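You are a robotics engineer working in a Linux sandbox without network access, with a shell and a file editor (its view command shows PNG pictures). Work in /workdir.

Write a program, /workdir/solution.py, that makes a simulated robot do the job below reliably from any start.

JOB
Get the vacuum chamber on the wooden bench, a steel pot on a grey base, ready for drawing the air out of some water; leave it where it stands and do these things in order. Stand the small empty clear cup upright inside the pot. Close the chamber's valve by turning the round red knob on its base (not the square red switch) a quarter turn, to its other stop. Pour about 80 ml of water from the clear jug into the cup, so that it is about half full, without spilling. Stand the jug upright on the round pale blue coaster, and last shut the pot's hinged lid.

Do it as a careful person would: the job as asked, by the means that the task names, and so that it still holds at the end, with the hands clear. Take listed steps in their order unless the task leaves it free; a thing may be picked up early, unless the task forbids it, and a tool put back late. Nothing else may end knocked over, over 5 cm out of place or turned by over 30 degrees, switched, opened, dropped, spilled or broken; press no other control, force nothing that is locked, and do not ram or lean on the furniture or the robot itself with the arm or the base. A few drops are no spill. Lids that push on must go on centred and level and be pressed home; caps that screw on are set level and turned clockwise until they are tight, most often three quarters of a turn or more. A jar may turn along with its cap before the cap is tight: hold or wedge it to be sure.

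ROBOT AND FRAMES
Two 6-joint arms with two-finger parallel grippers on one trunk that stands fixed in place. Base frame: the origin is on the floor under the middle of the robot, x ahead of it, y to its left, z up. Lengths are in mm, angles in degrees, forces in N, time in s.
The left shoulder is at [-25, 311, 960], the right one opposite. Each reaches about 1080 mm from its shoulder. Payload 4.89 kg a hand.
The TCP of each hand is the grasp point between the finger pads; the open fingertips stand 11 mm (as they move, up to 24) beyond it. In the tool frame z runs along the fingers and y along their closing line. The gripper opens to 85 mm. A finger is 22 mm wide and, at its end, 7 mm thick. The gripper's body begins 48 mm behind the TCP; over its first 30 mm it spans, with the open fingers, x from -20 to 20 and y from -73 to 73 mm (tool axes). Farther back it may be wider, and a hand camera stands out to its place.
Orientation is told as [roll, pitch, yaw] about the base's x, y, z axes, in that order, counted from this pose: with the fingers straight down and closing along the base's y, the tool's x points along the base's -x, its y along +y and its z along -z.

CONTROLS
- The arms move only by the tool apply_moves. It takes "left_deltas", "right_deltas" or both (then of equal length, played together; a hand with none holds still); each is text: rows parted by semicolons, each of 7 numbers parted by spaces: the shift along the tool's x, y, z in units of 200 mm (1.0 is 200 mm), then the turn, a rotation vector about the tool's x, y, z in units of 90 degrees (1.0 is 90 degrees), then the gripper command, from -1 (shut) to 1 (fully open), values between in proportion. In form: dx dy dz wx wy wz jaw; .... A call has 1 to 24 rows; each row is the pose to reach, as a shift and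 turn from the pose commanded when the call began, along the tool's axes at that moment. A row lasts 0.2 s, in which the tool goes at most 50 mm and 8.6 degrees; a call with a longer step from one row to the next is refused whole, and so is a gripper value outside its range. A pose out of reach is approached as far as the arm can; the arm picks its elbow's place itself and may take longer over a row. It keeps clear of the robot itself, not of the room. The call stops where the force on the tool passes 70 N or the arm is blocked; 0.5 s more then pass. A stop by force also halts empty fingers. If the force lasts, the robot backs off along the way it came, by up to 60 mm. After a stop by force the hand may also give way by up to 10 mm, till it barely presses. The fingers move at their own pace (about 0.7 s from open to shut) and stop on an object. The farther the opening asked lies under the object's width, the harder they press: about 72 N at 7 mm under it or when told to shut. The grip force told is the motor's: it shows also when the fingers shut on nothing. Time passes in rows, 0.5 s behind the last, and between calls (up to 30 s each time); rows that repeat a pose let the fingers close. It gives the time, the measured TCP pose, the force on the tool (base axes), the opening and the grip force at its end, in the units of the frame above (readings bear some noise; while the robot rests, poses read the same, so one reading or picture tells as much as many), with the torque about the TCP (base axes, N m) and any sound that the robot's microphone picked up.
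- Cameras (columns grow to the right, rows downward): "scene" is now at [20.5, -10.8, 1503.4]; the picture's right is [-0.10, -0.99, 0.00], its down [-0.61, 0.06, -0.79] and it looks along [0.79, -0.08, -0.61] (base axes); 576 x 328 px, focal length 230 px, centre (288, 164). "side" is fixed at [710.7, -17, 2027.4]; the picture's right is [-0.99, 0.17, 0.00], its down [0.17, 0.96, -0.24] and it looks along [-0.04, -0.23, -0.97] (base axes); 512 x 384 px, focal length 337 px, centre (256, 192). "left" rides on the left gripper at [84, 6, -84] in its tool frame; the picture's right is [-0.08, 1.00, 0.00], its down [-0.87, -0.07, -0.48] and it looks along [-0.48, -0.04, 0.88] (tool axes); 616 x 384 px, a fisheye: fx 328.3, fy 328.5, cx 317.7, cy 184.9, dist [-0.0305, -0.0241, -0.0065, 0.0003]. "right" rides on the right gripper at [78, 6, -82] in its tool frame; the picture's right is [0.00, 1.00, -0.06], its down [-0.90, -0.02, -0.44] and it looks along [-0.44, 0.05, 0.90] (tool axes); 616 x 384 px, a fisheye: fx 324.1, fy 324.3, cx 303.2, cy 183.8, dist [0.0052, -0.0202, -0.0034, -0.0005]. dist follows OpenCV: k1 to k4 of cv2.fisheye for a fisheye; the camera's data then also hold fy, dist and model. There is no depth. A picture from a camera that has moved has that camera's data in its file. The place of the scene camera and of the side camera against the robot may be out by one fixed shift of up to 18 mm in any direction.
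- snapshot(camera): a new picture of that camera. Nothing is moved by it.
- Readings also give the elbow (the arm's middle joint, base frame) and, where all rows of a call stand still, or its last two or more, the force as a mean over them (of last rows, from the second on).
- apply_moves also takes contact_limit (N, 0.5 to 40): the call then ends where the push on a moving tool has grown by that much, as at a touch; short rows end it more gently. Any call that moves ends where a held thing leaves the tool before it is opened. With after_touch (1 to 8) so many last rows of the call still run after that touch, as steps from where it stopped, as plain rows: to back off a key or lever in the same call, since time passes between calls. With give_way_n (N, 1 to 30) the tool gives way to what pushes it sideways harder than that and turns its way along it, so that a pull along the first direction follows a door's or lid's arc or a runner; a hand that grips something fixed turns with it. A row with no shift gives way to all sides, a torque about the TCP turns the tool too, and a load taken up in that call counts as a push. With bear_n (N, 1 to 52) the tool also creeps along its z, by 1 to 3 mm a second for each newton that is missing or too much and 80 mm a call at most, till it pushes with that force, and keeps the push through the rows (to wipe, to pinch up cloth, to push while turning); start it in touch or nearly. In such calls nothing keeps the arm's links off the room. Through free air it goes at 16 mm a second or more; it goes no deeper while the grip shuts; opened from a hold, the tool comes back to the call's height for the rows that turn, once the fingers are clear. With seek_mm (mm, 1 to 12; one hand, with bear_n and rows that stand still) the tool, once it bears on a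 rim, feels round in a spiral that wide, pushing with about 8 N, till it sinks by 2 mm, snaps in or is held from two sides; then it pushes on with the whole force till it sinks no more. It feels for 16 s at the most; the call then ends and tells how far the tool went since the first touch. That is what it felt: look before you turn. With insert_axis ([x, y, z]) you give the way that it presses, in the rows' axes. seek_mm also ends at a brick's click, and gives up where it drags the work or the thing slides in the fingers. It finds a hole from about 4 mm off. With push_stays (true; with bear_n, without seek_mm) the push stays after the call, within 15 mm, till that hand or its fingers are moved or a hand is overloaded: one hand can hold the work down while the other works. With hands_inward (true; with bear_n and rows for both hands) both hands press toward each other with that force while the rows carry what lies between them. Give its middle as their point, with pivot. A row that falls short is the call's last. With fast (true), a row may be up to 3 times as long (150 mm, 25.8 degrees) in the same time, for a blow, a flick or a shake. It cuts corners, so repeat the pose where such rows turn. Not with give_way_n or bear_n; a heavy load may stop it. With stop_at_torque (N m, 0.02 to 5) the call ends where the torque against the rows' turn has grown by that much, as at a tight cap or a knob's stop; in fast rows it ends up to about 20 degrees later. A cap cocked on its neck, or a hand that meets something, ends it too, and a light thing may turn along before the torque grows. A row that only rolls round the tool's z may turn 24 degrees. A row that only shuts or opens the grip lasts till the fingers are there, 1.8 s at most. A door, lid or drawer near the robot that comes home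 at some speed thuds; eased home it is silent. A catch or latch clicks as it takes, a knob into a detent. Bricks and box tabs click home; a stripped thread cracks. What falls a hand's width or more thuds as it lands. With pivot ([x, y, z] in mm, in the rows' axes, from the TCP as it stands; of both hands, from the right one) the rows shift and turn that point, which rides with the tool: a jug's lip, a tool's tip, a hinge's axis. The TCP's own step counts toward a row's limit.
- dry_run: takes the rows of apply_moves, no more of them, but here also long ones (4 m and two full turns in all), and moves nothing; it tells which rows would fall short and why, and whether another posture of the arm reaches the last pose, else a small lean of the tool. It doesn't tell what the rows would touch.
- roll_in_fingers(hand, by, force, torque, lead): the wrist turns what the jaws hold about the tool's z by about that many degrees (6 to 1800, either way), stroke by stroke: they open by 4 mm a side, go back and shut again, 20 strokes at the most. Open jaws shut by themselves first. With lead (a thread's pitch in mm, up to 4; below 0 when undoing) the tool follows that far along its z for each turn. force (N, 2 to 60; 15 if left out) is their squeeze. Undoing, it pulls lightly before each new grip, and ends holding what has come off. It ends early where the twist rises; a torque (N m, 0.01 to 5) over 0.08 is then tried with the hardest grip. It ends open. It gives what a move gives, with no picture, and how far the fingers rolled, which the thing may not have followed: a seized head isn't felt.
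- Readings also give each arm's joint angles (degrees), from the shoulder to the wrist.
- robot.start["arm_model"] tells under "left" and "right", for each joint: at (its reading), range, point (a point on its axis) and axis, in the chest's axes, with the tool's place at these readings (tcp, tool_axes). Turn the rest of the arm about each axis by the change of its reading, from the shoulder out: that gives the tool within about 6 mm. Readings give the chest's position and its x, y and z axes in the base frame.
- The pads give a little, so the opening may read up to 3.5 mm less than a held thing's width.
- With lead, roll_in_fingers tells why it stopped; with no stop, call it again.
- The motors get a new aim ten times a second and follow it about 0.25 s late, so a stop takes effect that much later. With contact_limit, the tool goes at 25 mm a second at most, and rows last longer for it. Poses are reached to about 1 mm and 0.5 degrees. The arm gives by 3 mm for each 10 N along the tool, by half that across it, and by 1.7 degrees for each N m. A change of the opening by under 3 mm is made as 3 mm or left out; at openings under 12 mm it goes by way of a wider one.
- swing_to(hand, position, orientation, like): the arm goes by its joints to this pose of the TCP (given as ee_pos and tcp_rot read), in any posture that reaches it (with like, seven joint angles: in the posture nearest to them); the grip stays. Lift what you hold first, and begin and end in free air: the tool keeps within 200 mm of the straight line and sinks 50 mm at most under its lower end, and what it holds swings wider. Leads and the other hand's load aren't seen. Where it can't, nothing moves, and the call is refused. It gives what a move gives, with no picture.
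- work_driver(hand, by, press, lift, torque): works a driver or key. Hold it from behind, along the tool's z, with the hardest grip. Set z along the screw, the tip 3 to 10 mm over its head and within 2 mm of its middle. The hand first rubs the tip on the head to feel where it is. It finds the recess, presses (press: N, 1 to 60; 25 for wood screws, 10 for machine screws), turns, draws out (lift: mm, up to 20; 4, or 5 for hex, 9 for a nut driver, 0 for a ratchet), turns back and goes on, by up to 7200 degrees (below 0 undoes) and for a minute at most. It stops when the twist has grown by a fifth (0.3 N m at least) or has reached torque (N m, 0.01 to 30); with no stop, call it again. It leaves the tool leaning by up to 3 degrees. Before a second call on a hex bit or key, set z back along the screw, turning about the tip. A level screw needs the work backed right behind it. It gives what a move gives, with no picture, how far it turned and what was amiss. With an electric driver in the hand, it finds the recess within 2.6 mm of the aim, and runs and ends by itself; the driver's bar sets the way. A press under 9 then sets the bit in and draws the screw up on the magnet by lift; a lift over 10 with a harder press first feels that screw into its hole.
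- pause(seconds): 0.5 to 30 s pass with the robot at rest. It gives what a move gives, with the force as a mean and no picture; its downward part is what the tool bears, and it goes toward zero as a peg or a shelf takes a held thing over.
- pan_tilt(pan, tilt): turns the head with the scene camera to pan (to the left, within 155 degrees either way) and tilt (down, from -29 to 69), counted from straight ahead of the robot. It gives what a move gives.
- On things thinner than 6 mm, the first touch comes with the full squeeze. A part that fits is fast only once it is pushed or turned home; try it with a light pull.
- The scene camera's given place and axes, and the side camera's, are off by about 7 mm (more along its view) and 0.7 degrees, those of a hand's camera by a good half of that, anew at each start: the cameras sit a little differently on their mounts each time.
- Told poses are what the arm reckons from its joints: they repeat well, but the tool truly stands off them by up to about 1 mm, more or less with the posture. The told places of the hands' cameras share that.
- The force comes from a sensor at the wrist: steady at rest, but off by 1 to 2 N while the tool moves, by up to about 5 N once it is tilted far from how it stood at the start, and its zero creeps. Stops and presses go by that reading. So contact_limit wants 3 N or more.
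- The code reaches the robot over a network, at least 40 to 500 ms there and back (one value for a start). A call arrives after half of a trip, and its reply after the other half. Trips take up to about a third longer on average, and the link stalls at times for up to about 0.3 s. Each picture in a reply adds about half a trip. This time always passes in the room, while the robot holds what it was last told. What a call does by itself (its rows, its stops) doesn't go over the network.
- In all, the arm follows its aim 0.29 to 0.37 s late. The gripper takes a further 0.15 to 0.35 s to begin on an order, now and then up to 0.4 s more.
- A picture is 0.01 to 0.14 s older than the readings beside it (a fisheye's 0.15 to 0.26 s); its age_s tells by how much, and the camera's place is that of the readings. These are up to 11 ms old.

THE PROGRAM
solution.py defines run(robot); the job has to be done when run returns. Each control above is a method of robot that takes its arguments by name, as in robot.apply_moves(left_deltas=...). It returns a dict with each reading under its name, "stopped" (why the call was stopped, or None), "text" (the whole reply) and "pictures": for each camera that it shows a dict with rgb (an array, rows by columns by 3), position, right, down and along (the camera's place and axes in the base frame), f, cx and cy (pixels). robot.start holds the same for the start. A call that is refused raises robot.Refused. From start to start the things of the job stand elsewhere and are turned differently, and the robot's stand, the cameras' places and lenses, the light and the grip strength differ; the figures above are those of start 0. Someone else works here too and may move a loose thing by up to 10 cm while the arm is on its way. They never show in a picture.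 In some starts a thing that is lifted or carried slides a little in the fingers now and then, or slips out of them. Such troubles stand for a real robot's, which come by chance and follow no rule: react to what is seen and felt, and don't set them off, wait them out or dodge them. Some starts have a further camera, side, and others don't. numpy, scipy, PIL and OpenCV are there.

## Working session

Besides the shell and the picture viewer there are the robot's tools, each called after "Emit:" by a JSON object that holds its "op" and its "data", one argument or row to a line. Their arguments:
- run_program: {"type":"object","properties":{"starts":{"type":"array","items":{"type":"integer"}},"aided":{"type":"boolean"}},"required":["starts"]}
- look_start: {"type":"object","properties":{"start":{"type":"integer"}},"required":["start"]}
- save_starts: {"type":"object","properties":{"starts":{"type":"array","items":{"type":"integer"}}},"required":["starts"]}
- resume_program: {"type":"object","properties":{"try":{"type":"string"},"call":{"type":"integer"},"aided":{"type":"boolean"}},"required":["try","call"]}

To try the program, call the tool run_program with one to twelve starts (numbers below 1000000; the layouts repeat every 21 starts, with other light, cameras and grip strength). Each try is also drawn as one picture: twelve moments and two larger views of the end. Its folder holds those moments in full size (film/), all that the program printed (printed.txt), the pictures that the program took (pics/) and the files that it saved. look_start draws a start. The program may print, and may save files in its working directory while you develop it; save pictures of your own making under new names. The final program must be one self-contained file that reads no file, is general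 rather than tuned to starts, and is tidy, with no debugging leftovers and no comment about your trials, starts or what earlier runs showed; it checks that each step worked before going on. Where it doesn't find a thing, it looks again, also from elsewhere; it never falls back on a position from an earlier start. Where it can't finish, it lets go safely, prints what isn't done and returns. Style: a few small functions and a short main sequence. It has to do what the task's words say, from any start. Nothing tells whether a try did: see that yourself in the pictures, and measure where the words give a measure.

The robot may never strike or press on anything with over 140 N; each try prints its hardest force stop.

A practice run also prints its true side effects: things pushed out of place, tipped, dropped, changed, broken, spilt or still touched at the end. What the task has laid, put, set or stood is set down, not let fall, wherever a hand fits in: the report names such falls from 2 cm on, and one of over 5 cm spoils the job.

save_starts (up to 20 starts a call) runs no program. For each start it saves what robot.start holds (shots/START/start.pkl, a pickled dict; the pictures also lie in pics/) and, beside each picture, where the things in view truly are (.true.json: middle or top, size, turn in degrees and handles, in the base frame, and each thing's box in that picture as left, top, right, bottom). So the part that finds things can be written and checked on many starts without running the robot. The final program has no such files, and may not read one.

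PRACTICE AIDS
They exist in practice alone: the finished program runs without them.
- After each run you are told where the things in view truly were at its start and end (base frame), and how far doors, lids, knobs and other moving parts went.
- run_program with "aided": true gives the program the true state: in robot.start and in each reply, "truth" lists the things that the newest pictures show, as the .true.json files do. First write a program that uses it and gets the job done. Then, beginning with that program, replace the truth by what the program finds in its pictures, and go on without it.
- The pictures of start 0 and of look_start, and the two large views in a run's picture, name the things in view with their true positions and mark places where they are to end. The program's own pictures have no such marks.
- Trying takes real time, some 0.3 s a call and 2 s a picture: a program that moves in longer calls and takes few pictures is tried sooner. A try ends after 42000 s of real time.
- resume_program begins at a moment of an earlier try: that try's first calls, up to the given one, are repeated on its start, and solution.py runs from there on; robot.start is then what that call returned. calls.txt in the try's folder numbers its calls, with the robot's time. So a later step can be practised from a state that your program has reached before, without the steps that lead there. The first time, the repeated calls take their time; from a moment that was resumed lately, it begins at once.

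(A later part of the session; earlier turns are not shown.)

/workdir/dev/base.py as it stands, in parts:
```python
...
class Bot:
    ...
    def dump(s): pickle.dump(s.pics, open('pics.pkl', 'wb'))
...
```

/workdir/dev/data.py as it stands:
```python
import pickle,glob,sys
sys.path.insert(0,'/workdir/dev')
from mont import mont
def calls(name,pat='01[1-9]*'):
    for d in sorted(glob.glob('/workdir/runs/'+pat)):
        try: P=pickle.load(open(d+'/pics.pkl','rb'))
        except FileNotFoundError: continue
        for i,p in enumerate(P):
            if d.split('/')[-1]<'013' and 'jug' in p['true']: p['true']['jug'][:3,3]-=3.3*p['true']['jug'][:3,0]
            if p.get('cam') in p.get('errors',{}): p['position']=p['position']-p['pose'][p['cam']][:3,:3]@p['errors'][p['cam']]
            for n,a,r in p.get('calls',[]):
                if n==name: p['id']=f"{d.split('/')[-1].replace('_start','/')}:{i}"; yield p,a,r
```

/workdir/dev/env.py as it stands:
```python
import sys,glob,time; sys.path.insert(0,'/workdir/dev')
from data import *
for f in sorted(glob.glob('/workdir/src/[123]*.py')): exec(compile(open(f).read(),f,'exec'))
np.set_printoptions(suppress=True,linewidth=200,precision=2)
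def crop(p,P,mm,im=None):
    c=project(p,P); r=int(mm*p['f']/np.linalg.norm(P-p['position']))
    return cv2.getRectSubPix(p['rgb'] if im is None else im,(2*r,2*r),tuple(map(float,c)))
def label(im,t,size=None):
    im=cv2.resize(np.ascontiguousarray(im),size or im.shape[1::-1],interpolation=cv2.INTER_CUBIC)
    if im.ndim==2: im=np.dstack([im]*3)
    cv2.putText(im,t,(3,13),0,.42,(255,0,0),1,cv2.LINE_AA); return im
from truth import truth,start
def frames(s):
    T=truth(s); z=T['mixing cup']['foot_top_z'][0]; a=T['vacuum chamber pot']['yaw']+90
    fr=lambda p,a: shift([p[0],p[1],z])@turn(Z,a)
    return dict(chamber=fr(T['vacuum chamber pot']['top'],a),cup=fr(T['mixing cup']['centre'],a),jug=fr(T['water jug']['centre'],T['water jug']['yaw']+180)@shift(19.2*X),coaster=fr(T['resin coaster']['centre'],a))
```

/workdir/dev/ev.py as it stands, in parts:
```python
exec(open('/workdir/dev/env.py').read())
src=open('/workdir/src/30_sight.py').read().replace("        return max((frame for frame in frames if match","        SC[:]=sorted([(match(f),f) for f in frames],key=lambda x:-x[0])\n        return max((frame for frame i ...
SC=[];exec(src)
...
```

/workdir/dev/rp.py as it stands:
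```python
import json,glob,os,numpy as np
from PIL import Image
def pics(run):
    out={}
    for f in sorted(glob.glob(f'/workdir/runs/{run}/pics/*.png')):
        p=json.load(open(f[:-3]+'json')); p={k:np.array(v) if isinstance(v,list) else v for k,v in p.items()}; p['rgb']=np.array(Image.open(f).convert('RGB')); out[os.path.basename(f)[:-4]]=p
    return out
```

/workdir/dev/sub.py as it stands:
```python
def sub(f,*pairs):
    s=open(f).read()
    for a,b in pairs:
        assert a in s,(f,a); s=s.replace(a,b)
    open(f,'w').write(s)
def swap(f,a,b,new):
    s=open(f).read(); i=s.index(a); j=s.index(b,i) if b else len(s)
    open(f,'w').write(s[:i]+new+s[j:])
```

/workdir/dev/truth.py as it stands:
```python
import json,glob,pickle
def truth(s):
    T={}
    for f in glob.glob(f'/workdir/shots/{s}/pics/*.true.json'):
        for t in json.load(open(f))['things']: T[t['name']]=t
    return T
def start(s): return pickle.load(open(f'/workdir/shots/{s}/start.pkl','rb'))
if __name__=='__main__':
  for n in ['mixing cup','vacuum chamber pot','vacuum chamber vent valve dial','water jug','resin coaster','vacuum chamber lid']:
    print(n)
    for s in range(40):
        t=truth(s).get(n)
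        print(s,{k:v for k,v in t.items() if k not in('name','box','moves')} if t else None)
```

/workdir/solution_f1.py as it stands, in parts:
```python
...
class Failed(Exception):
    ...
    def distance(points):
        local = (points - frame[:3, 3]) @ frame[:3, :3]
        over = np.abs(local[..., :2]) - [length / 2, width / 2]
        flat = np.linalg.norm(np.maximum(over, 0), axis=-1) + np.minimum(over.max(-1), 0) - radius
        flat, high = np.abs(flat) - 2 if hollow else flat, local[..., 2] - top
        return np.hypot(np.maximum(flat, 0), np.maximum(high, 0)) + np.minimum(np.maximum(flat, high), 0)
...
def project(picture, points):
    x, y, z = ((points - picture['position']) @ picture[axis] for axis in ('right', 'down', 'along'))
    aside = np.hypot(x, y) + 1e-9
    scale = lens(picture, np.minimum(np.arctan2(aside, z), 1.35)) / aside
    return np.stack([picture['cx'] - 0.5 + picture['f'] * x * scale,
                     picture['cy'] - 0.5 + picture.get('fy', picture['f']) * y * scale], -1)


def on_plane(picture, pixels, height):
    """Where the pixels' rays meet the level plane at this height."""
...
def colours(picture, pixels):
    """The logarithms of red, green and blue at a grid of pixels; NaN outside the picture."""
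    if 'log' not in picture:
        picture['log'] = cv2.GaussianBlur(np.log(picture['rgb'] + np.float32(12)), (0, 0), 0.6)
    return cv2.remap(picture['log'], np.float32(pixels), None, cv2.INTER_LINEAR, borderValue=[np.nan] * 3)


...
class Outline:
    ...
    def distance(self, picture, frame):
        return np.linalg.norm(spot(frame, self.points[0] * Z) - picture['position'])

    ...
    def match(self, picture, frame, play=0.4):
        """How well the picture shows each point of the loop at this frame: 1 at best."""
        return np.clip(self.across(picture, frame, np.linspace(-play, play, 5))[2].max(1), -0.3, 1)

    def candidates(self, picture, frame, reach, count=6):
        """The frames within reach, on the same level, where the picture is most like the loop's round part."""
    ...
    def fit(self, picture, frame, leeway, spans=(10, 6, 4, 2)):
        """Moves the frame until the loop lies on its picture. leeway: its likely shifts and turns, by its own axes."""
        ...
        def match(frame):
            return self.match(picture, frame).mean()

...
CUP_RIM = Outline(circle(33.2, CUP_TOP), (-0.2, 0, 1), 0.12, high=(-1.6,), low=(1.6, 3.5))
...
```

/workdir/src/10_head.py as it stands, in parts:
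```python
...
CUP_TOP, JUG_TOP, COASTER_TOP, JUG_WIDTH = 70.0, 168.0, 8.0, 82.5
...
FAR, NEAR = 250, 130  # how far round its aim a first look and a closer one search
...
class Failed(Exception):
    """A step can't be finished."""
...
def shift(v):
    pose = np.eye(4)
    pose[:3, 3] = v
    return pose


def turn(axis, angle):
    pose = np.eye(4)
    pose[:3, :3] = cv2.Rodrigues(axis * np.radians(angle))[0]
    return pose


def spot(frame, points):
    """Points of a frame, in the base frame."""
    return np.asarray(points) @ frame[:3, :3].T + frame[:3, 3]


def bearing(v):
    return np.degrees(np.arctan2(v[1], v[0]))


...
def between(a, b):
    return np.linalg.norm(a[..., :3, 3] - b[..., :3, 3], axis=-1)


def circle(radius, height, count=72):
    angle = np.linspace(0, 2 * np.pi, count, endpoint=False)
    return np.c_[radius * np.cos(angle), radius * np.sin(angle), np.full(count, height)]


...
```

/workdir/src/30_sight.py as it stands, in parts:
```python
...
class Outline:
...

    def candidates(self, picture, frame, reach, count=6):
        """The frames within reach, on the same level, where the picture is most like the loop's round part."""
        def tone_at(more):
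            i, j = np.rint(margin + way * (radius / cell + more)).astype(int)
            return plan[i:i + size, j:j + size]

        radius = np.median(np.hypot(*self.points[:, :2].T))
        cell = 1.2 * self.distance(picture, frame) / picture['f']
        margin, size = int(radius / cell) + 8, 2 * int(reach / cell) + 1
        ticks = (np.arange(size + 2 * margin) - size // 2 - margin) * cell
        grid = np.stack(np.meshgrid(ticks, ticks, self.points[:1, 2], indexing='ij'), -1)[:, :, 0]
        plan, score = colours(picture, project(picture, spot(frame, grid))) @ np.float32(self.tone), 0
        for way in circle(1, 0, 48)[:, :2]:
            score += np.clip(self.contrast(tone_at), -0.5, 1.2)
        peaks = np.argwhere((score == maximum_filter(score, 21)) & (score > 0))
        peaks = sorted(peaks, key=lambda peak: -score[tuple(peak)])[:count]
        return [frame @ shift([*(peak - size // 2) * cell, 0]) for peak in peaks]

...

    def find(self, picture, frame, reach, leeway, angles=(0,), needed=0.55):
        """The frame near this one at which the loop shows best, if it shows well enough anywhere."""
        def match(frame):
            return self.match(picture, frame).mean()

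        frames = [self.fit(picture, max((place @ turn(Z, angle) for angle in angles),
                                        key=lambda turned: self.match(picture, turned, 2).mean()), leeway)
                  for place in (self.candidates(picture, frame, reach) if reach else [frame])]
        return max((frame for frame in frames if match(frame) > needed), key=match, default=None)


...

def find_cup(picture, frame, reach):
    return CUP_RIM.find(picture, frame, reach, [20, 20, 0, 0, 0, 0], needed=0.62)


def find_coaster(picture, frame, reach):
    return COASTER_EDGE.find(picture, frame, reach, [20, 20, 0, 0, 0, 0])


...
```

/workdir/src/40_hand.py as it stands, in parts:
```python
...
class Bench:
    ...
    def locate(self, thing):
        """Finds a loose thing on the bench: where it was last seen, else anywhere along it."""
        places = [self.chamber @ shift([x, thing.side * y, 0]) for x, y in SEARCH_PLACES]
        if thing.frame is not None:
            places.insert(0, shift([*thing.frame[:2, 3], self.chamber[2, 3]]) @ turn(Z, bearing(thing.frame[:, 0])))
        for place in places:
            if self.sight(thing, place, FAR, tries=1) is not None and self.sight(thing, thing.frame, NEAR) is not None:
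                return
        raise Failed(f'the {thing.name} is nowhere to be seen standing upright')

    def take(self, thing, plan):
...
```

View /workdir/dev/pics/w.png

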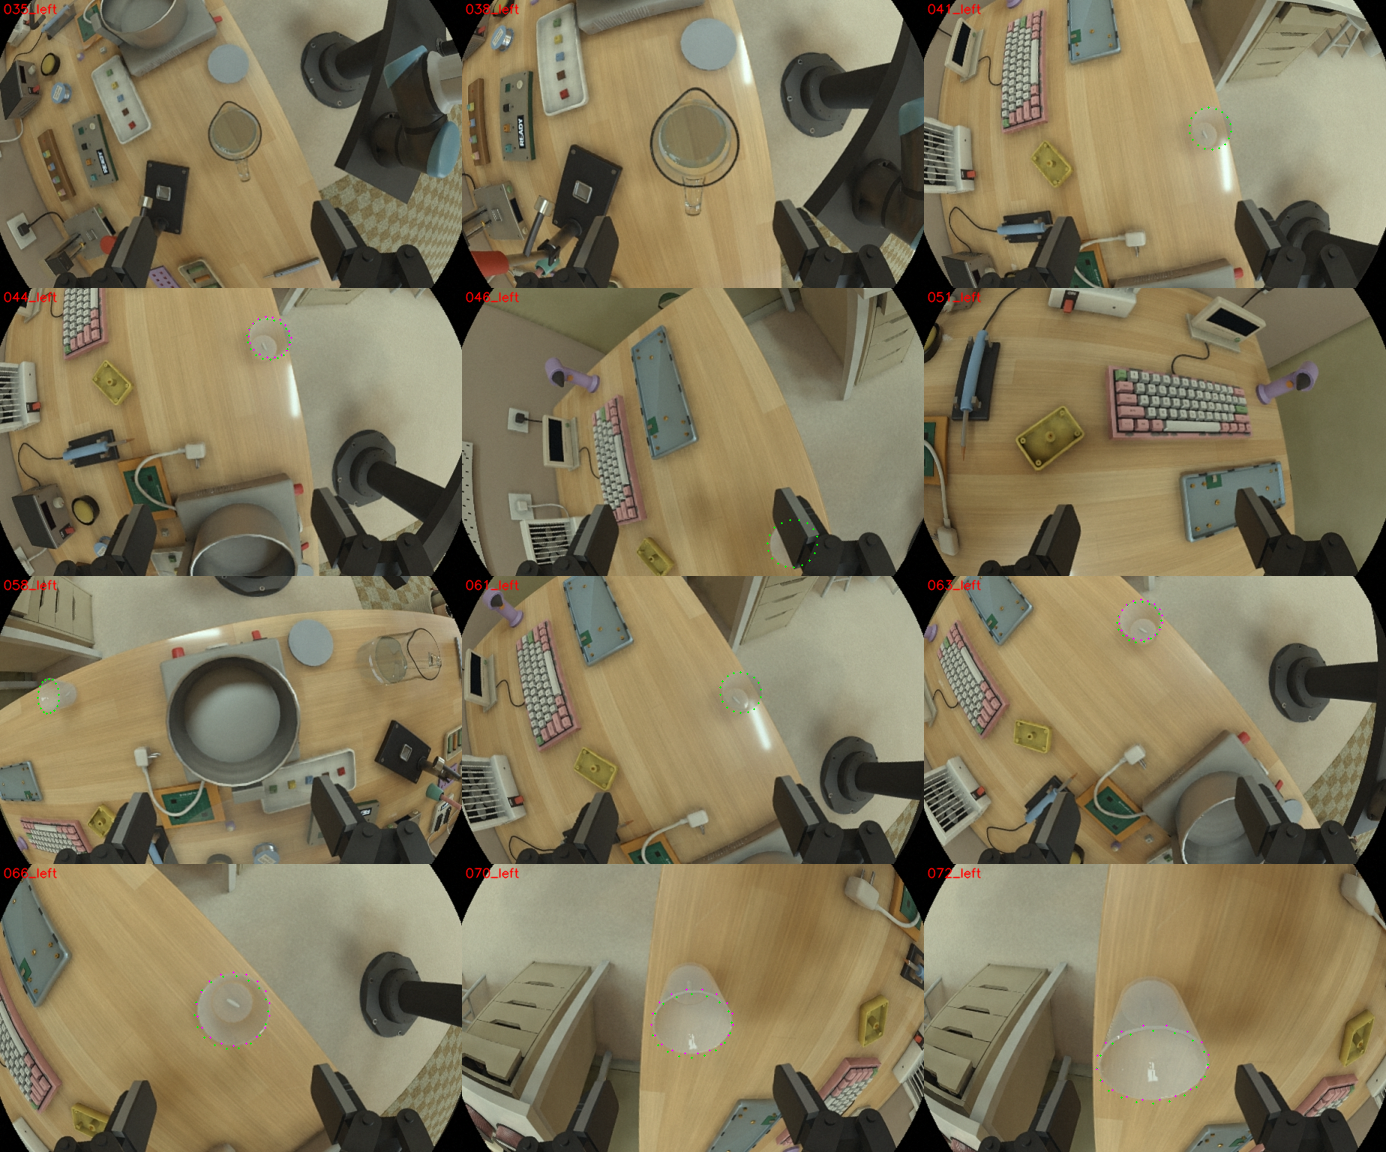

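```bash
cd /workdir/dev && cat > c11.py <<'EOF'
from env import *
from rp import pics
import os,pickle,re
out=[]; part=int(sys.argv[1])
for run in sorted(os.listdir('../runs'))[part::2]:
    if not re.match(r'0(1[3-9]|2[0-6])_start',run): continue
    s=int(run.split('start')[1])%21; W=frames(s); z=W['cup'][2,3]
    for n,p in pics(run).items():
        if p.get('model')!='fisheye' or p['position'][2]<z+150 or n.startswith('000') or p['along'][2]>-0.5: continue
        c=on_plane(p,np.array([p['cx'],p['cy']-30.]),z+70); l=spot(np.linalg.inv(W['chamber']),c)
        if l[1]>-130 and not (run.startswith('026') and p['position'][2]>z+300): continue
        for f in CUP_RIM.candidates(p,shift([c[0],c[1],z]),300,8):
            f=CUP_RIM.fit(p,f,[20,20,0,0,0,0]); m=CUP_RIM.match(p,f).mean()
            if m>0.35: out.append((run,n,f,m,between(f,W['cup'])<12,CUP_RIM.distance(p,f)))
pickle.dump(out,open(f'cupdet{part}.pkl','wb'))
EOF
(timeout 560 python3 c11.py 0 & timeout 560 python3 c11.py 1; wait); python3 - <<'EOF'
import pickle,numpy as np
D=pickle.load(open('cupdet0.pkl','rb'))+pickle.load(open('cupdet1.pkl','rb'))
for t in (True,False):
    for near in (True,False):
        m=np.sort([d[3] for d in D if d[4]==t and (d[5]<310)==near]); print(t,'near' if near else 'far',len(m),(m[:25] if t else m[-25:]).round(2))
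EOF
```

```text
True near 173 [0.37 0.38 0.39 0.39 0.41 0.42 0.42 0.42 0.42 0.42 0.42 0.42 0.43 0.43
 0.44 0.44 0.45 0.46 0.48 0.48 0.48 0.48 0.49 0.49 0.49]
True far 72 [0.42 0.46 0.46 0.59 0.61 0.62 0.63 0.63 0.64 0.65 0.65 0.66 0.66 0.68
 0.69 0.69 0.7  0.72 0.72 0.72 0.74 0.74 0.76 0.77 0.78]
False near 803 [0.64 0.65 0.65 0.66 0.66 0.66 0.66 0.67 0.68 0.68 0.68 0.72 0.72 0.74
 0.77 0.82 0.87 0.89 0.95 0.95 0.95 0.95 0.97 0.98 0.99]
False far 2871 [0.79 0.79 0.79 0.8  0.8  0.8  0.8  0.8  0.81 0.81 0.81 0.83 0.85 0.86
 0.86 0.86 0.88 0.91 0.92 0.92 0.95 0.96 0.98 0.99 0.99]
```

```bash
cd /workdir/dev && cat > c12.py <<'EOF'
from env import *
import rp,pickle,functools
from PIL import Image
pics=functools.lru_cache(2)(rp.pics)
D=pickle.load(open('cupdet0.pkl','rb'))+pickle.load(open('cupdet1.pkl','rb'))
R=[]
for run,n,f,m,t,d in D:
    W=frames(int(run.split('start')[1])%21) if not R or R[-1]['run']!=run else W
    l=spot(np.linalg.inv(W['chamber']),f[:3,3])
    if m<0.4: continue
    p=pics(run)[n]
    if not t and (abs(l[1])<135 or not -150<l[0]<260): where='out'
    else: where='in'
    rings=colours(p,project(p,spot(f,[circle(r,CUP_TOP,36) for r in (12,18,24,29)])))
    g=rings.mean(-1)
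    R.append(dict(run=run,n=n,f=f,m=m,t=t,d=d,l=l,where=where,rings=rings,im=cv2.resize(crop(p,spot(f,70*Z),60),(100,100)),spread=np.nanpercentile(g,90)-np.nanpercentile(g,10),rough=np.nanmean(np.abs(np.diff(g,axis=1)))))
pickle.dump(R,open('cupdet.pkl','wb'))
A=sorted([r for r in R if r['t']],key=lambda r:r['m'])[:56]; B=sorted([r for r in R if not r['t'] and r['where']=='in'],key=lambda r:-r['m'])[:56]; C=sorted([r for r in R if r['where']=='out'],key=lambda r:-r['m'])[:28]
T=[label(r['im'],f"{r['m']:.2f} {r['spread']:.2f}") for r in A+B+C]
Image.fromarray(np.vstack([np.hstack(T[i:i+14]) for i in range(0,len(T),14)])).save('pics/w.png')
EOF
python3 c12.py 2>&1 | grep -v Warn | tail -5
```

```text
(no output)
```

View /workdir/dev/pics/w.png

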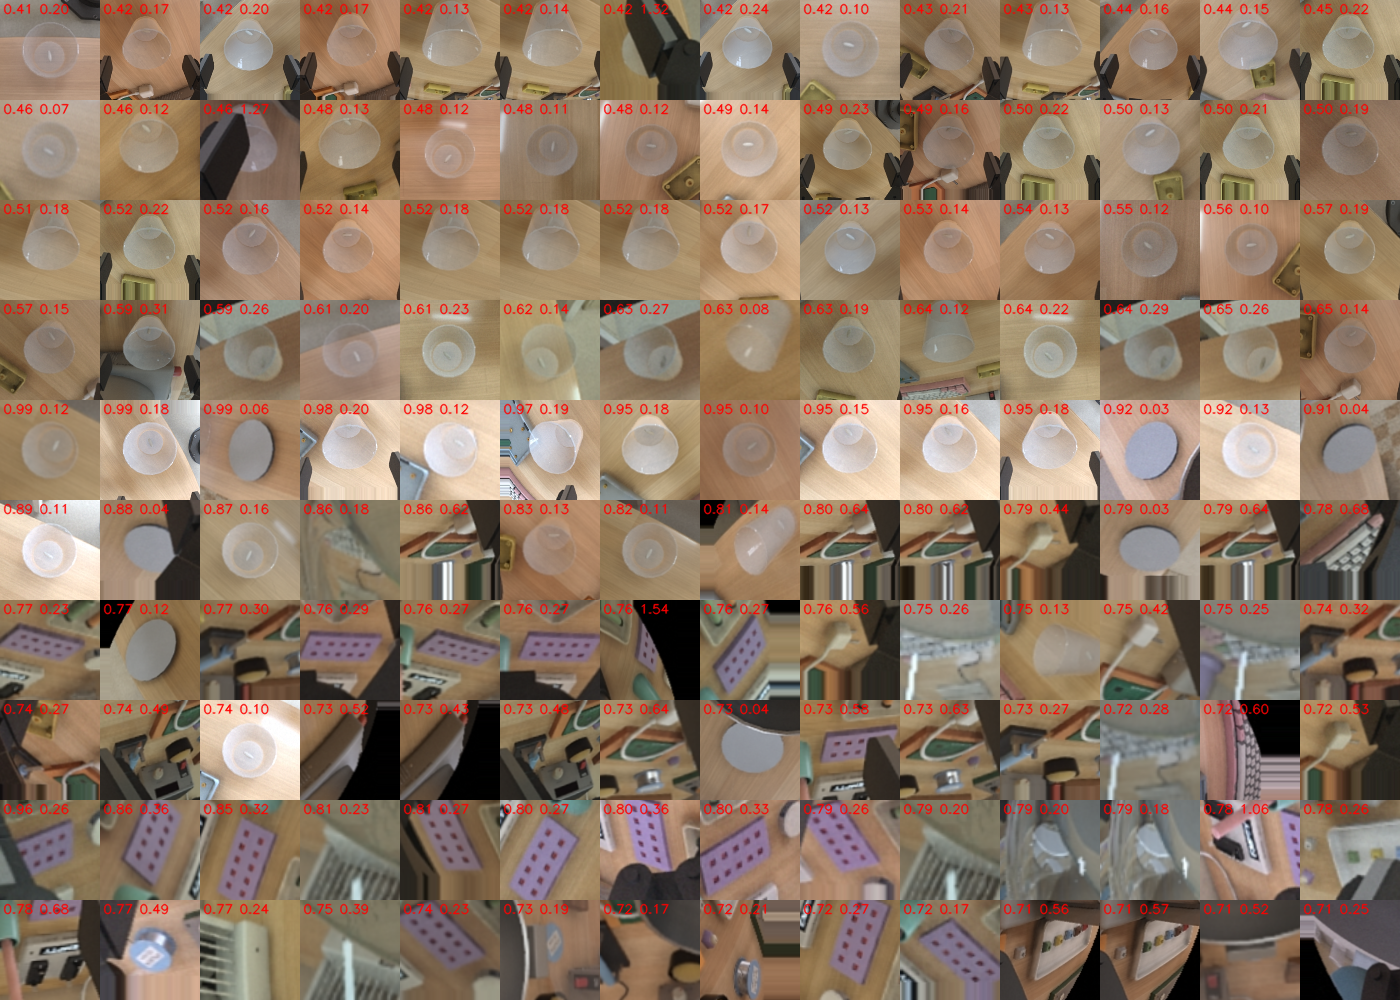

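```bash
cd /workdir/dev && cat > c13.py <<'EOF'
from env import *
import pickle,warnings; warnings.simplefilter('ignore')
R=pickle.load(open('cupdet.pkl','rb'))
for r in R: r['off']=(r['f']-frames(int(r['run'].split('start')[1])%21)['cup'])[:2,3] if r['m']>0.5 else np.array([999,0])
for r in sorted([r for r in R if not r['t'] and r['m']>0.74 and np.hypot(*r['off'])<130],key=lambda r:(r['run'],r['n'])): print(r['run'],r['n'],r['off'].round(),round(r['m'],2),round(r['d']))
for r in R:
    x=r['rings']; r['tan']=np.nanmean(np.abs(x-np.roll(x,2,1)).max(-1)); r['col']=np.nanstd(x[...,0]-x[...,1]); r['nan']=np.isnan(x).any()
best={}
for r in R:
    if r['t'] and r['m']>best.get((r['run'],r['n']),{'m':0})['m']: best[r['run'],r['n']]=r
T=[r for r in best.values() if r['spread']<1]
for near in (True,False):
    A=[r for r in T if (r['d']<310)==near]; print('true',near,len(A),np.sort([r['m'] for r in A])[:12])
    for k in ('spread','rough','tan','col'): print('  ',k,np.sort([r[k] for r in A])[-8:].round(3).tolist())
F=[r for r in R if np.hypot(*r['off'])>130 and r['m']>0.5 and r['d']<480]
for near in (True,False):
  print('false',near)
  for r in sorted([r for r in F if (r['d']<330)==near],key=lambda r:-r['m'])[:22]: print('  ',r['run'],r['n'],r['l'][:2].round(),round(r['d']),*[f"{k}={r[k]:.3f}" for k in ('m','spread','rough','tan','col')],r['nan'])
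pickle.dump((T,F),open('cupdet2.pkl','wb'))
EOF
python3 c13.py
```

```text
018_start16 046_right [-20. -56.] 0.99 112
018_start16 050_right [-22. -55.] 0.92 344
018_start16 053_right [-21. -55.] 0.89 206
018_start16 056_right [-20. -56.] 0.95 186
018_start16 058_right [-20. -55.] 0.95 136
019_start16 046_right [ 46. -69.] 0.97 136
019_start16 050_right [ 44. -69.] 0.98 354
019_start16 056_right [ 45. -69.] 0.95 186
019_start16 058_right [ 45. -69.] 0.98 137
020_start18 050_right [ 11. -53.] 0.99 349
020_start18 053_right [ 12. -53.] 0.82 206
023_start19 061_right [-55.  -8.] 0.95 335
023_start20 054_right [93. 30.] 0.83 365
025_start56 059_right [-85.  14.] 0.87 210
025_start56 062_right [-83.  10.] 0.95 192
026_start1011 007_left [ 3. 13.] 0.81 416
026_start1015 005_left [ 4. 12.] 0.75 469
true True 166 [0.41 0.42 0.42 0.42 0.42 0.42 0.43 0.43 0.44 0.44 0.45 0.46]
   spread [0.26600000262260437, 0.2800000011920929, 0.296999990940094, 0.30399999022483826, 0.3050000071525574, 0.3269999921321869, 0.3840000033378601, 0.46000000834465027]
   rough [0.02800000086426735, 0.028999999165534973, 0.03099999949336052, 0.03200000151991844, 0.032999999821186066, 0.03999999910593033, 0.04699999839067459, 0.0560000017285347]
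   tan [0.06300000101327896, 0.06300000101327896, 0.06400000303983688, 0.06499999761581421, 0.0729999989271164, 0.07900000363588333, 0.08799999952316284, 0.10599999874830246]
   col [0.03799999877810478, 0.039000000804662704, 0.04100000113248825, 0.04100000113248825, 0.041999999433755875, 0.04399999976158142, 0.04399999976158142, 0.052000001072883606]
true False 70 [0.46 0.59 0.61 0.62 0.63 0.63 0.64 0.65 0.65 0.66 0.66 0.68]
   spread [0.2150000035762787, 0.23399999737739563, 0.25600001215934753, 0.26499998569488525, 0.26499998569488525, 0.26600000262260437, 0.2709999978542328, 0.2939999997615814]
   rough [0.023000000044703484, 0.023000000044703484, 0.023000000044703484, 0.024000000208616257, 0.024000000208616257, 0.02500000037252903, 0.026000000536441803, 0.026000000536441803]
   tan [0.052000001072883606, 0.05400000140070915, 0.0560000017285347, 0.057999998331069946, 0.05900000035762787, 0.061000000685453415, 0.06199999898672104, 0.06499999761581421]
   col [0.032999999821186066, 0.032999999821186066, 0.03400000184774399, 0.035999998450279236, 0.039000000804662704, 0.04100000113248825, 0.04100000113248825, 0.04399999976158142]
false True
   026_start1016 130_left [-68. 147.] 313 m=0.918 spread=0.028 rough=0.008 tan=0.014 col=0.007 False
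   026_start1015 011_left [-98. 194.] 282 m=0.769 spread=0.123 rough=0.009 tan=0.020 col=0.009 False
   026_start1018 063_right [-32. 146.] 312 m=0.728 spread=0.036 rough=0.008 tan=0.014 col=0.004 False
   013_start17 044_left [ 160. -474.] 304 m=0.724 spread=0.603 rough=0.169 tan=0.272 col=0.031 False
   026_start1016 132_left [-61. 243.] 326 m=0.722 spread=0.037 rough=0.016 tan=0.039 col=0.047 False
   026_start1013 049_left [ 110. -144.] 287 m=0.716 spread=0.807 rough=0.082 tan=0.190 col=0.239 False
   013_start15 045_left [ 99. -92.] 318 m=0.689 spread=0.339 rough=0.059 tan=0.156 col=0.093 False
   026_start1018 095_right [-12. 183.] 257 m=0.684 spread=0.037 rough=0.004 tan=0.008 col=0.003 False
   026_start1008 052_right [ 143. -532.] 275 m=0.679 spread=0.603 rough=0.190 tan=0.290 col=0.012 False
   026_start1011 005_left [-72. 216.] 321 m=0.678 spread=0.078 rough=0.008 tan=0.017 col=0.006 False
   026_start1018 133_left [-43. 143.] 316 m=0.672 spread=0.099 rough=0.014 tan=0.026 col=0.009 False
   025_start59 053_left [ -34. -247.] 308 m=0.668 spread=0.562 rough=0.043 tan=0.108 col=0.052 False
   020_start18 058_right [ 111. -479.] 329 m=0.666 spread=0.979 rough=0.092 tan=0.168 col=0.088 False
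   026_start1011 102_left [-85. 297.] 294 m=0.664 spread=0.042 rough=0.005 tan=0.010 col=0.004 False
   026_start1012 063_right [-12. 181.] 324 m=0.663 spread=0.024 rough=0.007 tan=0.013 col=0.005 False
   023_start20 057_right [ 129. -166.] 255 m=0.658 spread=0.840 rough=0.128 tan=0.267 col=0.310 False
   023_start20 048_right [  41. -134.] 308 m=0.656 spread=0.425 rough=0.053 tan=0.114 col=0.069 False
   022_start14 041_right [-173. -362.] 303 m=0.655 spread=0.160 rough=0.019 tan=0.039 col=0.011 False
   025_start59 055_left [ 107. -545.] 300 m=0.653 spread=0.360 rough=0.132 tan=0.185 col=0.011 False
   026_start1016 130_left [ 122. -121.] 314 m=0.647 spread=0.689 rough=0.105 tan=0.247 col=0.243 False
   019_start14 042_right [-172. -362.] 302 m=0.647 spread=0.162 rough=0.017 tan=0.035 col=0.011 False
   025_start45 052_left [  79. -164.] 318 m=0.644 spread=0.757 rough=0.094 tan=0.204 col=0.192 False
false False
   026_start1011 127_left [-59. 204.] 335 m=0.986 spread=0.058 rough=0.008 tan=0.016 col=0.004 False
   026_start1015 020_right [-96. 162.] 357 m=0.912 spread=0.037 rough=0.007 tan=0.011 col=0.005 False
   026_start1015 017_right [-98. 176.] 354 m=0.881 spread=0.037 rough=0.024 tan=0.039 col=0.008 False
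   013_start18 044_right [  37. -225.] 361 m=0.856 spread=0.617 rough=0.063 tan=0.132 col=0.125 False
   019_start18 044_right [  35. -226.] 359 m=0.804 spread=0.644 rough=0.060 tan=0.129 col=0.129 False
   018_start18 044_right [  36. -225.] 360 m=0.798 spread=0.625 rough=0.059 tan=0.128 col=0.128 False
   026_start1016 101_left [265. 570.] 463 m=0.797 spread=0.357 rough=0.075 tan=0.172 col=0.078 False
   018_start0 044_right [  19. -250.] 334 m=0.795 spread=0.440 rough=0.062 tan=0.137 col=0.059 False
   026_start1015 065_right [-82. 181.] 339 m=0.794 spread=0.029 rough=0.006 tan=0.010 col=0.004 False
   020_start18 046_right [  35. -228.] 359 m=0.792 spread=0.640 rough=0.060 tan=0.127 col=0.126 False
   023_start58 046_right [ 153. -522.] 350 m=0.779 spread=0.685 rough=0.146 tan=0.240 col=0.057 False
   020_start18 056_right [ 133. -247.] 475 m=0.768 spread=0.301 rough=0.039 tan=0.097 col=0.070 False
   026_start1011 102_left [227. 545.] 475 m=0.761 spread=0.269 rough=0.064 tan=0.133 col=0.046 False
   026_start1009 114_left [256. 584.] 403 m=0.758 spread=1.538 rough=0.126 tan=0.259 col=0.055 False
   026_start1018 135_left [238. 587.] 448 m=0.757 spread=0.268 rough=0.061 tan=0.128 col=0.043 False
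   019_start0 044_right [  19. -247.] 336 m=0.757 spread=0.555 rough=0.066 tan=0.147 col=0.056 False
   022_start39 044_right [ 116. -252.] 427 m=0.743 spread=0.321 rough=0.037 tan=0.090 col=0.067 False
   013_start13 042_right [  57. -304.] 340 m=0.738 spread=0.273 rough=0.034 tan=0.080 col=0.033 False
   019_start11 048_right [  64. -243.] 343 m=0.736 spread=0.494 rough=0.076 tan=0.150 col=0.089 False
   026_start1014 023_right [235.  -4.] 459 m=0.734 spread=0.185 rough=0.018 tan=0.067 col=0.072 False
   022_start14 043_right [ -53. -157.] 367 m=0.734 spread=0.522 rough=0.046 tan=0.101 col=0.039 False
   019_start14 044_right [ -51. -158.] 365 m=0.733 spread=0.432 rough=0.043 tan=0.094 col=0.034 False
```

```bash
cd /workdir/dev && cat > c14.py <<'EOF'
from env import *
import pickle,re
T,F=pickle.load(open('cupdet2.pkl','rb'))
print(sorted((round(r['m'],2).item(),round(r['d']),r['run'][:3]+r['run'][9:],r['n']) for r in T if 195<r['d']<310)[:14])
for near in (True,False):
    A=sorted([r for r in F if (r['d']<310)==near and r['tan']<0.075 and not r['nan'] and r['l'][1]<0],key=lambda r:-r['m']); print(near,len(A),len([r for r in F if (r['d']<310)==near and r['l'][1]<0]))
    for r in A[:16]: print('  ',r['run'],r['n'],r['l'][:2].round(),round(r['d']),*[f"{k}={r[k]:.3f}" for k in ('m','spread','rough','tan','col')])
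EOF
python3 c14.py; cd ..; grep -h "find_cup" runs/02[0-5]*/log.txt | awk '{print $6}' | tr -d ']' | sort -n | uniq -c | awk '{printf "%s×%s ",$2,$1}'; grep -B1 "find_cup None" runs/02[0-5]*/log.txt | grep snapshot | cut -c1-150
```

```text
[(0.41, 207, '0261017', '043_right'), (0.42, 204, '01315', '045_left'), (0.48, 204, '02219', '041_right'), (0.48, 204, '0261015', '044_right'), (0.48, 207, '02220', '037_right'), (0.49, 210, '0261016', '044_right'), (0.55, 205, '0261008', '045_right'), (0.56, 207, '02319', '049_right'), (0.61, 207, '01829', '037_right'), (0.64, 208, '01929', '037_right'), (0.67, 209, '02029', '037_right'), (0.71, 203, '02353', '053_right'), (0.72, 205, '0261013', '044_right'), (0.73, 211, '02235', '038_right')]
True 23 164
   022_start14 041_right [-173. -362.] 303 m=0.655 spread=0.160 rough=0.019 tan=0.039 col=0.011
   019_start14 042_right [-172. -362.] 302 m=0.647 spread=0.162 rough=0.017 tan=0.035 col=0.011
   020_start14 041_right [-173. -362.] 304 m=0.639 spread=0.155 rough=0.017 tan=0.037 col=0.010
   018_start14 042_right [-173. -362.] 304 m=0.634 spread=0.153 rough=0.014 tan=0.030 col=0.010
   023_start19 056_right [ -81. -120.] 248 m=0.627 spread=0.319 rough=0.033 tan=0.068 col=0.068
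   023_start19 056_right [ -82. -120.] 248 m=0.626 spread=0.318 rough=0.032 tan=0.068 col=0.070
   023_start19 064_right [-82. -96.] 296 m=0.579 spread=0.207 rough=0.039 tan=0.070 col=0.080
   019_start3 041_right [  35. -196.] 290 m=0.574 spread=0.372 rough=0.032 tan=0.074 col=0.047
   020_start17 046_left [ -61. -272.] 243 m=0.571 spread=0.295 rough=0.035 tan=0.070 col=0.028
   026_start1011 127_left [-135. -101.] 298 m=0.557 spread=0.092 rough=0.017 tan=0.043 col=0.062
   019_start18 044_right [   0. -332.] 268 m=0.557 spread=0.235 rough=0.023 tan=0.052 col=0.028
   018_start18 044_right [   1. -331.] 269 m=0.550 spread=0.217 rough=0.022 tan=0.052 col=0.027
   013_start18 044_right [   2. -331.] 271 m=0.543 spread=0.218 rough=0.021 tan=0.051 col=0.027
   020_start18 046_right [  -0. -333.] 269 m=0.533 spread=0.237 rough=0.024 tan=0.052 col=0.029
   013_start22 046_right [-240.  -45.] 302 m=0.528 spread=0.155 rough=0.029 tan=0.055 col=0.020
   020_start18 058_right [   5. -354.] 286 m=0.525 spread=0.258 rough=0.022 tan=0.053 col=0.032
False 90 526
   026_start1014 023_right [235.  -4.] 459 m=0.734 spread=0.185 rough=0.018 tan=0.067 col=0.072
   019_start17 048_left [-332. -251.] 345 m=0.707 spread=0.253 rough=0.034 tan=0.074 col=0.036
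   013_start13 036_right [ 232. -176.] 473 m=0.678 spread=0.226 rough=0.031 tan=0.070 col=0.015
   022_start20 034_right [ 236. -173.] 478 m=0.651 spread=0.185 rough=0.022 tan=0.049 col=0.014
   026_start1013 112_left [ 35. -19.] 390 m=0.644 spread=0.299 rough=0.030 tan=0.060 col=0.012
   023_start20 057_right [ 348. -391.] 349 m=0.642 spread=0.227 rough=0.026 tan=0.053 col=0.021
   018_start16 041_right [  27. -210.] 330 m=0.640 spread=0.278 rough=0.028 tan=0.062 col=0.040
   018_start16 041_right [  27. -210.] 330 m=0.639 spread=0.277 rough=0.028 tan=0.061 col=0.040
   026_start1014 023_right [ 187. -121.] 437 m=0.635 spread=0.198 rough=0.026 tan=0.054 col=0.008
   020_start16 041_right [  25. -210.] 329 m=0.634 spread=0.271 rough=0.028 tan=0.061 col=0.040
   020_start16 041_right [  25. -210.] 329 m=0.634 spread=0.271 rough=0.028 tan=0.061 col=0.040
   026_start1014 212_left [ 44. -50.] 416 m=0.632 spread=0.198 rough=0.032 tan=0.054 col=0.021
   013_start16 041_right [  26. -210.] 331 m=0.619 spread=0.277 rough=0.027 tan=0.061 col=0.039
   013_start16 041_right [  26. -210.] 331 m=0.618 spread=0.277 rough=0.027 tan=0.061 col=0.039
   019_start16 041_right [  26. -209.] 329 m=0.614 spread=0.280 rough=0.029 tan=0.063 col=0.040
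   019_start16 041_right [  26. -209.] 329 m=0.613 spread=0.279 rough=0.029 tan=0.063 col=0.040
×5 64.0×1 65.0×3 67.0×2 70.0×1 72.0×1 75.0×1 77.0×1 78.0×3 80.0×2 81.0×1 82.0×3 83.0×2 84.0×5 85.0×2 86.0×4 87.0×7 88.0×2 89.0×7 90.0×2 91.0×5 92.0×2 93.0×5 94.0×6 95.0×8 96.0×13 97.0×12 98.0×18 99.0×13 100.0×14 runs/020_start18/log.txt-34 t=86.9 (1s) stand_cup>take>approach>picture snapshot {'camera': 'right'} pic12 
runs/023_start19/log.txt-41 t=108.8 (1s) stand_cup>take>approach>picture snapshot {'camera': 'right'} pic12 
runs/023_start20/log.txt-37 t=92.2 (1s) stand_cup>take>approach>picture snapshot {'camera': 'right'} pic12 
runs/023_start54/log.txt-54 t=148.8 (1s) stand_cup>sight>look>picture snapshot {'camera': 'left'} pic13 
runs/025_start56/log.txt-37 t=91.7 (1s) stand_cup>take>approach>picture snapshot {'camera': 'right'} pic12 
```

```bash
cd /workdir && cat > dev/e1.py <<'EOF'
from sub import *
swap('/workdir/src/30_sight.py','    def find(self','SPOUT = ','''    def roughness(self, picture, frame):
        """How much the colour changes from place to place inside the loop."""
        rings = [self.points[::4] * [part, part, 1] for part in (0.36, 0.54, 0.72, 0.87)]
        inside = colours(picture, project(picture, spot(frame, rings)))
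        return np.nan_to_num(np.abs(inside - np.roll(inside, 1, axis=1)).max(-1), nan=0.3).mean()

    def find(self, picture, frame, reach, leeway, angles=(0,), needed=0.55, roughest=np.inf):
        """The frame near this one at which the loop shows best, if it shows well enough anywhere."""
        def match(frame):
            return self.match(picture, frame).mean() * (self.roughness(picture, frame) < roughest)

        frames = [self.fit(picture, max((place @ turn(Z, angle) for angle in angles),
                                        key=lambda turned: self.match(picture, turned, 2).mean()), leeway)
                  for place in (self.candidates(picture, frame, reach) if reach else [frame])]
        return max((frame for frame in frames if match(frame) > needed), key=match, default=None)


''')
EOF
cd dev && python3 e1.py && cat > c15.py <<'EOF'
from env import *
import pickle,collections
S=collections.defaultdict(list)
for d in sorted(glob.glob('../runs/02[0-5]*/pics.pkl')):
    if '024' in d: continue
    for p in pickle.load(open(d,'rb')):
        for name,a,r in p.get('calls',[]):
            if name=='find_cup':
                o=[]
                for z in (0,2):
                    f=CUP_RIM.find(p,a[0],a[1],[20,20,z,0,0,0],needed=-1); o+=[CUP_RIM.match(p,f).mean()]
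                S[a[1]].append((*o,CUP_RIM.roughness(p,f),(f-a[0])[2,3],np.hypot(*(f-p['true']['cup'])[:2,3])))
for k,v in S.items():
    v=np.array(sorted(v)); print(k,len(v),'max rough',np.sort(v[v[:,4]<10,2])[-4:].round(3).tolist(),'err',np.sort(v[:,4])[-6:]); print(v[:7])
EOF
python3 c15.py
```

```text
250 30 max rough [0.051, 0.052, 0.056, 0.068] err [  8.81   9.45 257.79 309.68 361.39 361.86]
[[  0.62   0.65   0.03 -51.73 361.39]
 [  0.65   0.67   0.07   6.12   4.31]
 [  0.65   0.67   0.03 -55.75 361.86]
 [  0.66   0.69   0.04 -50.08 257.79]
 [  0.67   0.66   0.06   0.04   5.45]
 [  0.68   0.7    0.03   7.24   3.27]
 [  0.69   0.9    0.04 -13.65   9.45]]
130 30 max rough [0.046, 0.046, 0.051, 0.061] err [ 6.23  6.36  6.94  8.14  8.88 10.25]
[[  0.42   0.97   0.04 -12.71   8.14]
 [  0.5    0.78   0.03 -17.95   5.91]
 [  0.65   1.     0.05  -7.54   2.84]
 [  0.66   0.94   0.04 -12.3    8.88]
 [  0.69   0.96   0.04   5.53   5.18]
 [  0.71   0.8    0.03  -3.87   4.6 ]
 [  0.74   0.82   0.05  -3.76   3.4 ]]
0 60 max rough [0.055, 0.058, 0.06, 0.063] err [10.91 13.02 59.8  66.6  94.58 99.21]
[[  0.01   0.03   0.05   0.75  99.21]
 [  0.05   0.1    0.06  -6.55  94.58]
 [  0.08   0.09   0.04  -8.79  66.6 ]
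 [  0.13   0.17   0.06   3.63  59.8 ]
 [  0.37   0.99   0.04   9.21   2.81]
 [  0.43   0.96   0.04 -13.93  10.81]
 [  0.44   0.94   0.05   6.22   6.66]]
40 31 max rough [0.068, 0.07, 0.071, 0.085] err [ 6.72  8.65  9.09 10.29 12.8  30.58]
[[  0.42   0.87   0.04   8.36   1.68]
 [  0.45   0.6    0.1   40.41  12.8 ]
 [  0.52   0.97   0.07 -18.6    5.8 ]
 [  0.53   0.99   0.04 -11.71  10.29]
 [  0.53   0.63   0.07  27.9   30.58]
 [  0.74   0.86   0.05   5.75   8.65]
 [  0.76   0.88   0.07   4.6    1.2 ]]
```

```bash
cd /workdir/dev && python3 - <<'EOF'
from sub import *
sub('c15.py',("        for name,a,r in","        if p['cam']!='scene': p['position']=np.array(p['position'])-p['pose'][p['cam']][:3,:3]@p['errors'][p['cam']]\n        for name,a,r in"),("for z in (0,2)","for z in (0,0.7)"))
EOF
python3 c15.py
```

```text
250 30 max rough [0.056, 0.058, 0.062, 0.068] err [  2.86   2.92   3.07   3.1    3.42 310.18]
[[ 0.65  0.65  0.06  0.08  0.83]
 [ 0.65  0.65  0.06 -0.01  2.5 ]
 [ 0.65  0.65  0.02  0.21  0.91]
 [ 0.67  0.67  0.06  0.02  1.13]
 [ 0.67  0.67  0.07  0.02  1.98]
 [ 0.7   0.7   0.03  0.22  1.07]
 [ 0.72  0.73  0.05  0.21  1.71]]
130 30 max rough [0.046, 0.051, 0.054, 0.061] err [1.25 1.39 1.45 1.58 2.01 4.05]
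[[ 0.78  0.78  0.03  0.08  1.39]
 [ 0.8   0.8   0.03  0.12  0.94]
 [ 0.82  0.82  0.05  0.19  0.63]
 [ 0.84  0.84  0.06 -0.46  1.08]
 [ 0.85  0.85  0.03 -0.14  0.62]
 [ 0.87  0.87  0.03 -1.2   1.13]
 [ 0.87  0.87  0.04 -0.24  0.68]]
0 60 max rough [0.055, 0.058, 0.06, 0.063] err [ 2.47  2.77 62.74 62.98 91.76 96.62]
[[-0.07  0.03  0.11  6.21 91.76]
 [ 0.    0.    0.05  0.11 96.62]
 [ 0.1   0.1   0.03 -0.1  62.74]
 [ 0.11  0.11  0.05 -0.05 62.98]
 [ 0.8   0.86  0.05  2.26  1.54]
 [ 0.81  0.83  0.03  2.57  1.85]
 [ 0.82  0.81  0.04  0.96  0.47]]
40 31 max rough [0.068, 0.07, 0.071, 0.085] err [1.88 2.45 2.83 3.43 3.88 6.45]
[[ 0.51  0.68  0.06 35.    6.45]
 [ 0.64  0.64  0.05 -0.07  1.56]
 [ 0.77  0.77  0.06  0.22  1.22]
 [ 0.78  0.78  0.04 -0.89  0.29]
 [ 0.83  0.83  0.05  0.03  0.23]
 [ 0.83  0.77  0.05 10.25  2.45]
 [ 0.84  0.84  0.05 -0.22  0.37]]
```

```bash
cd /workdir/dev && cat > e1.py <<'EOF'
from sub import *
swap('/workdir/src/30_sight.py','def find_cup(','def find_coaster(','''def find_cup(picture, frame, reach):
    """The clear cup looks plain inside. From afar a faint match will do, since a closer look has to bear it out."""
    needed, roughest = {FAR: (0.5, 0.085), NEAR: (0.7, 0.085)}.get(reach, (0.6, 0.15))
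    return CUP_RIM.find(picture, frame, reach, [20, 20, 0, 0, 0, 0], needed=needed, roughest=roughest)


''')
sub('/workdir/src/30_sight.py',("reach, count=6)","reach, count=9)"))
sub('/workdir/src/40_hand.py',
("""        if thing.frame is not None:
            places.insert(0, shift([*thing.frame[:2, 3], self.chamber[2, 3]]) @ turn(Z, bearing(thing.frame[:, 0])))
""","""        if (last := thing.frame) is not None:
            places.insert(0, shift([*last[:2, 3], self.chamber[2, 3]]) @ turn(Z, bearing(last[:, 0])))
"""),
("""                return
        raise Failed(f'the {thing.name} is nowhere""","""                return
            thing.frame = last
        raise Failed(f'the {thing.name} is nowhere"""))
EOF
python3 e1.py && cat > c16.py <<'EOF'
from env import *
import pickle
from PIL import Image
S=[]
for d in sorted(glob.glob('../runs/0[12]*/pics.pkl')):
    if '024' in d or d<'../runs/018': continue
    for p in pickle.load(open(d,'rb')):
        for name,a,r in p.get('calls',[]):
            if name=='find_cup' and a[1]==40:
                p['position']=np.array(p['position'])-p['pose'][p['cam']][:3,:3]@p['errors'][p['cam']]
                f=CUP_RIM.find(p,a[0],a[1],[20,20,0,0,0,0],needed=-1); m=CUP_RIM.match(p,f); im=p['rgb'].copy()
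                for q,v in list(zip(project(p,spot(f,CUP_RIM.points*[1.2,1.2,1])),m))[::2]: cv2.circle(im,tuple(map(int,q)),0,(0,255,0) if v>.5 else (255,0,0),-1)
                S.append((m.mean(),label(crop(p,spot(f,70*Z),85,im),f"{d[8:19]} {m.mean():.2f}",(280,280))))
S.sort(key=lambda s:s[0]); T=[s[1] for s in S[:10]]; print(len(S))
Image.fromarray(np.vstack([np.hstack(T[i:i+5]) for i in (0,5)])).save('pics/w.png')
EOF
python3 c16.py
```

```text
45
```

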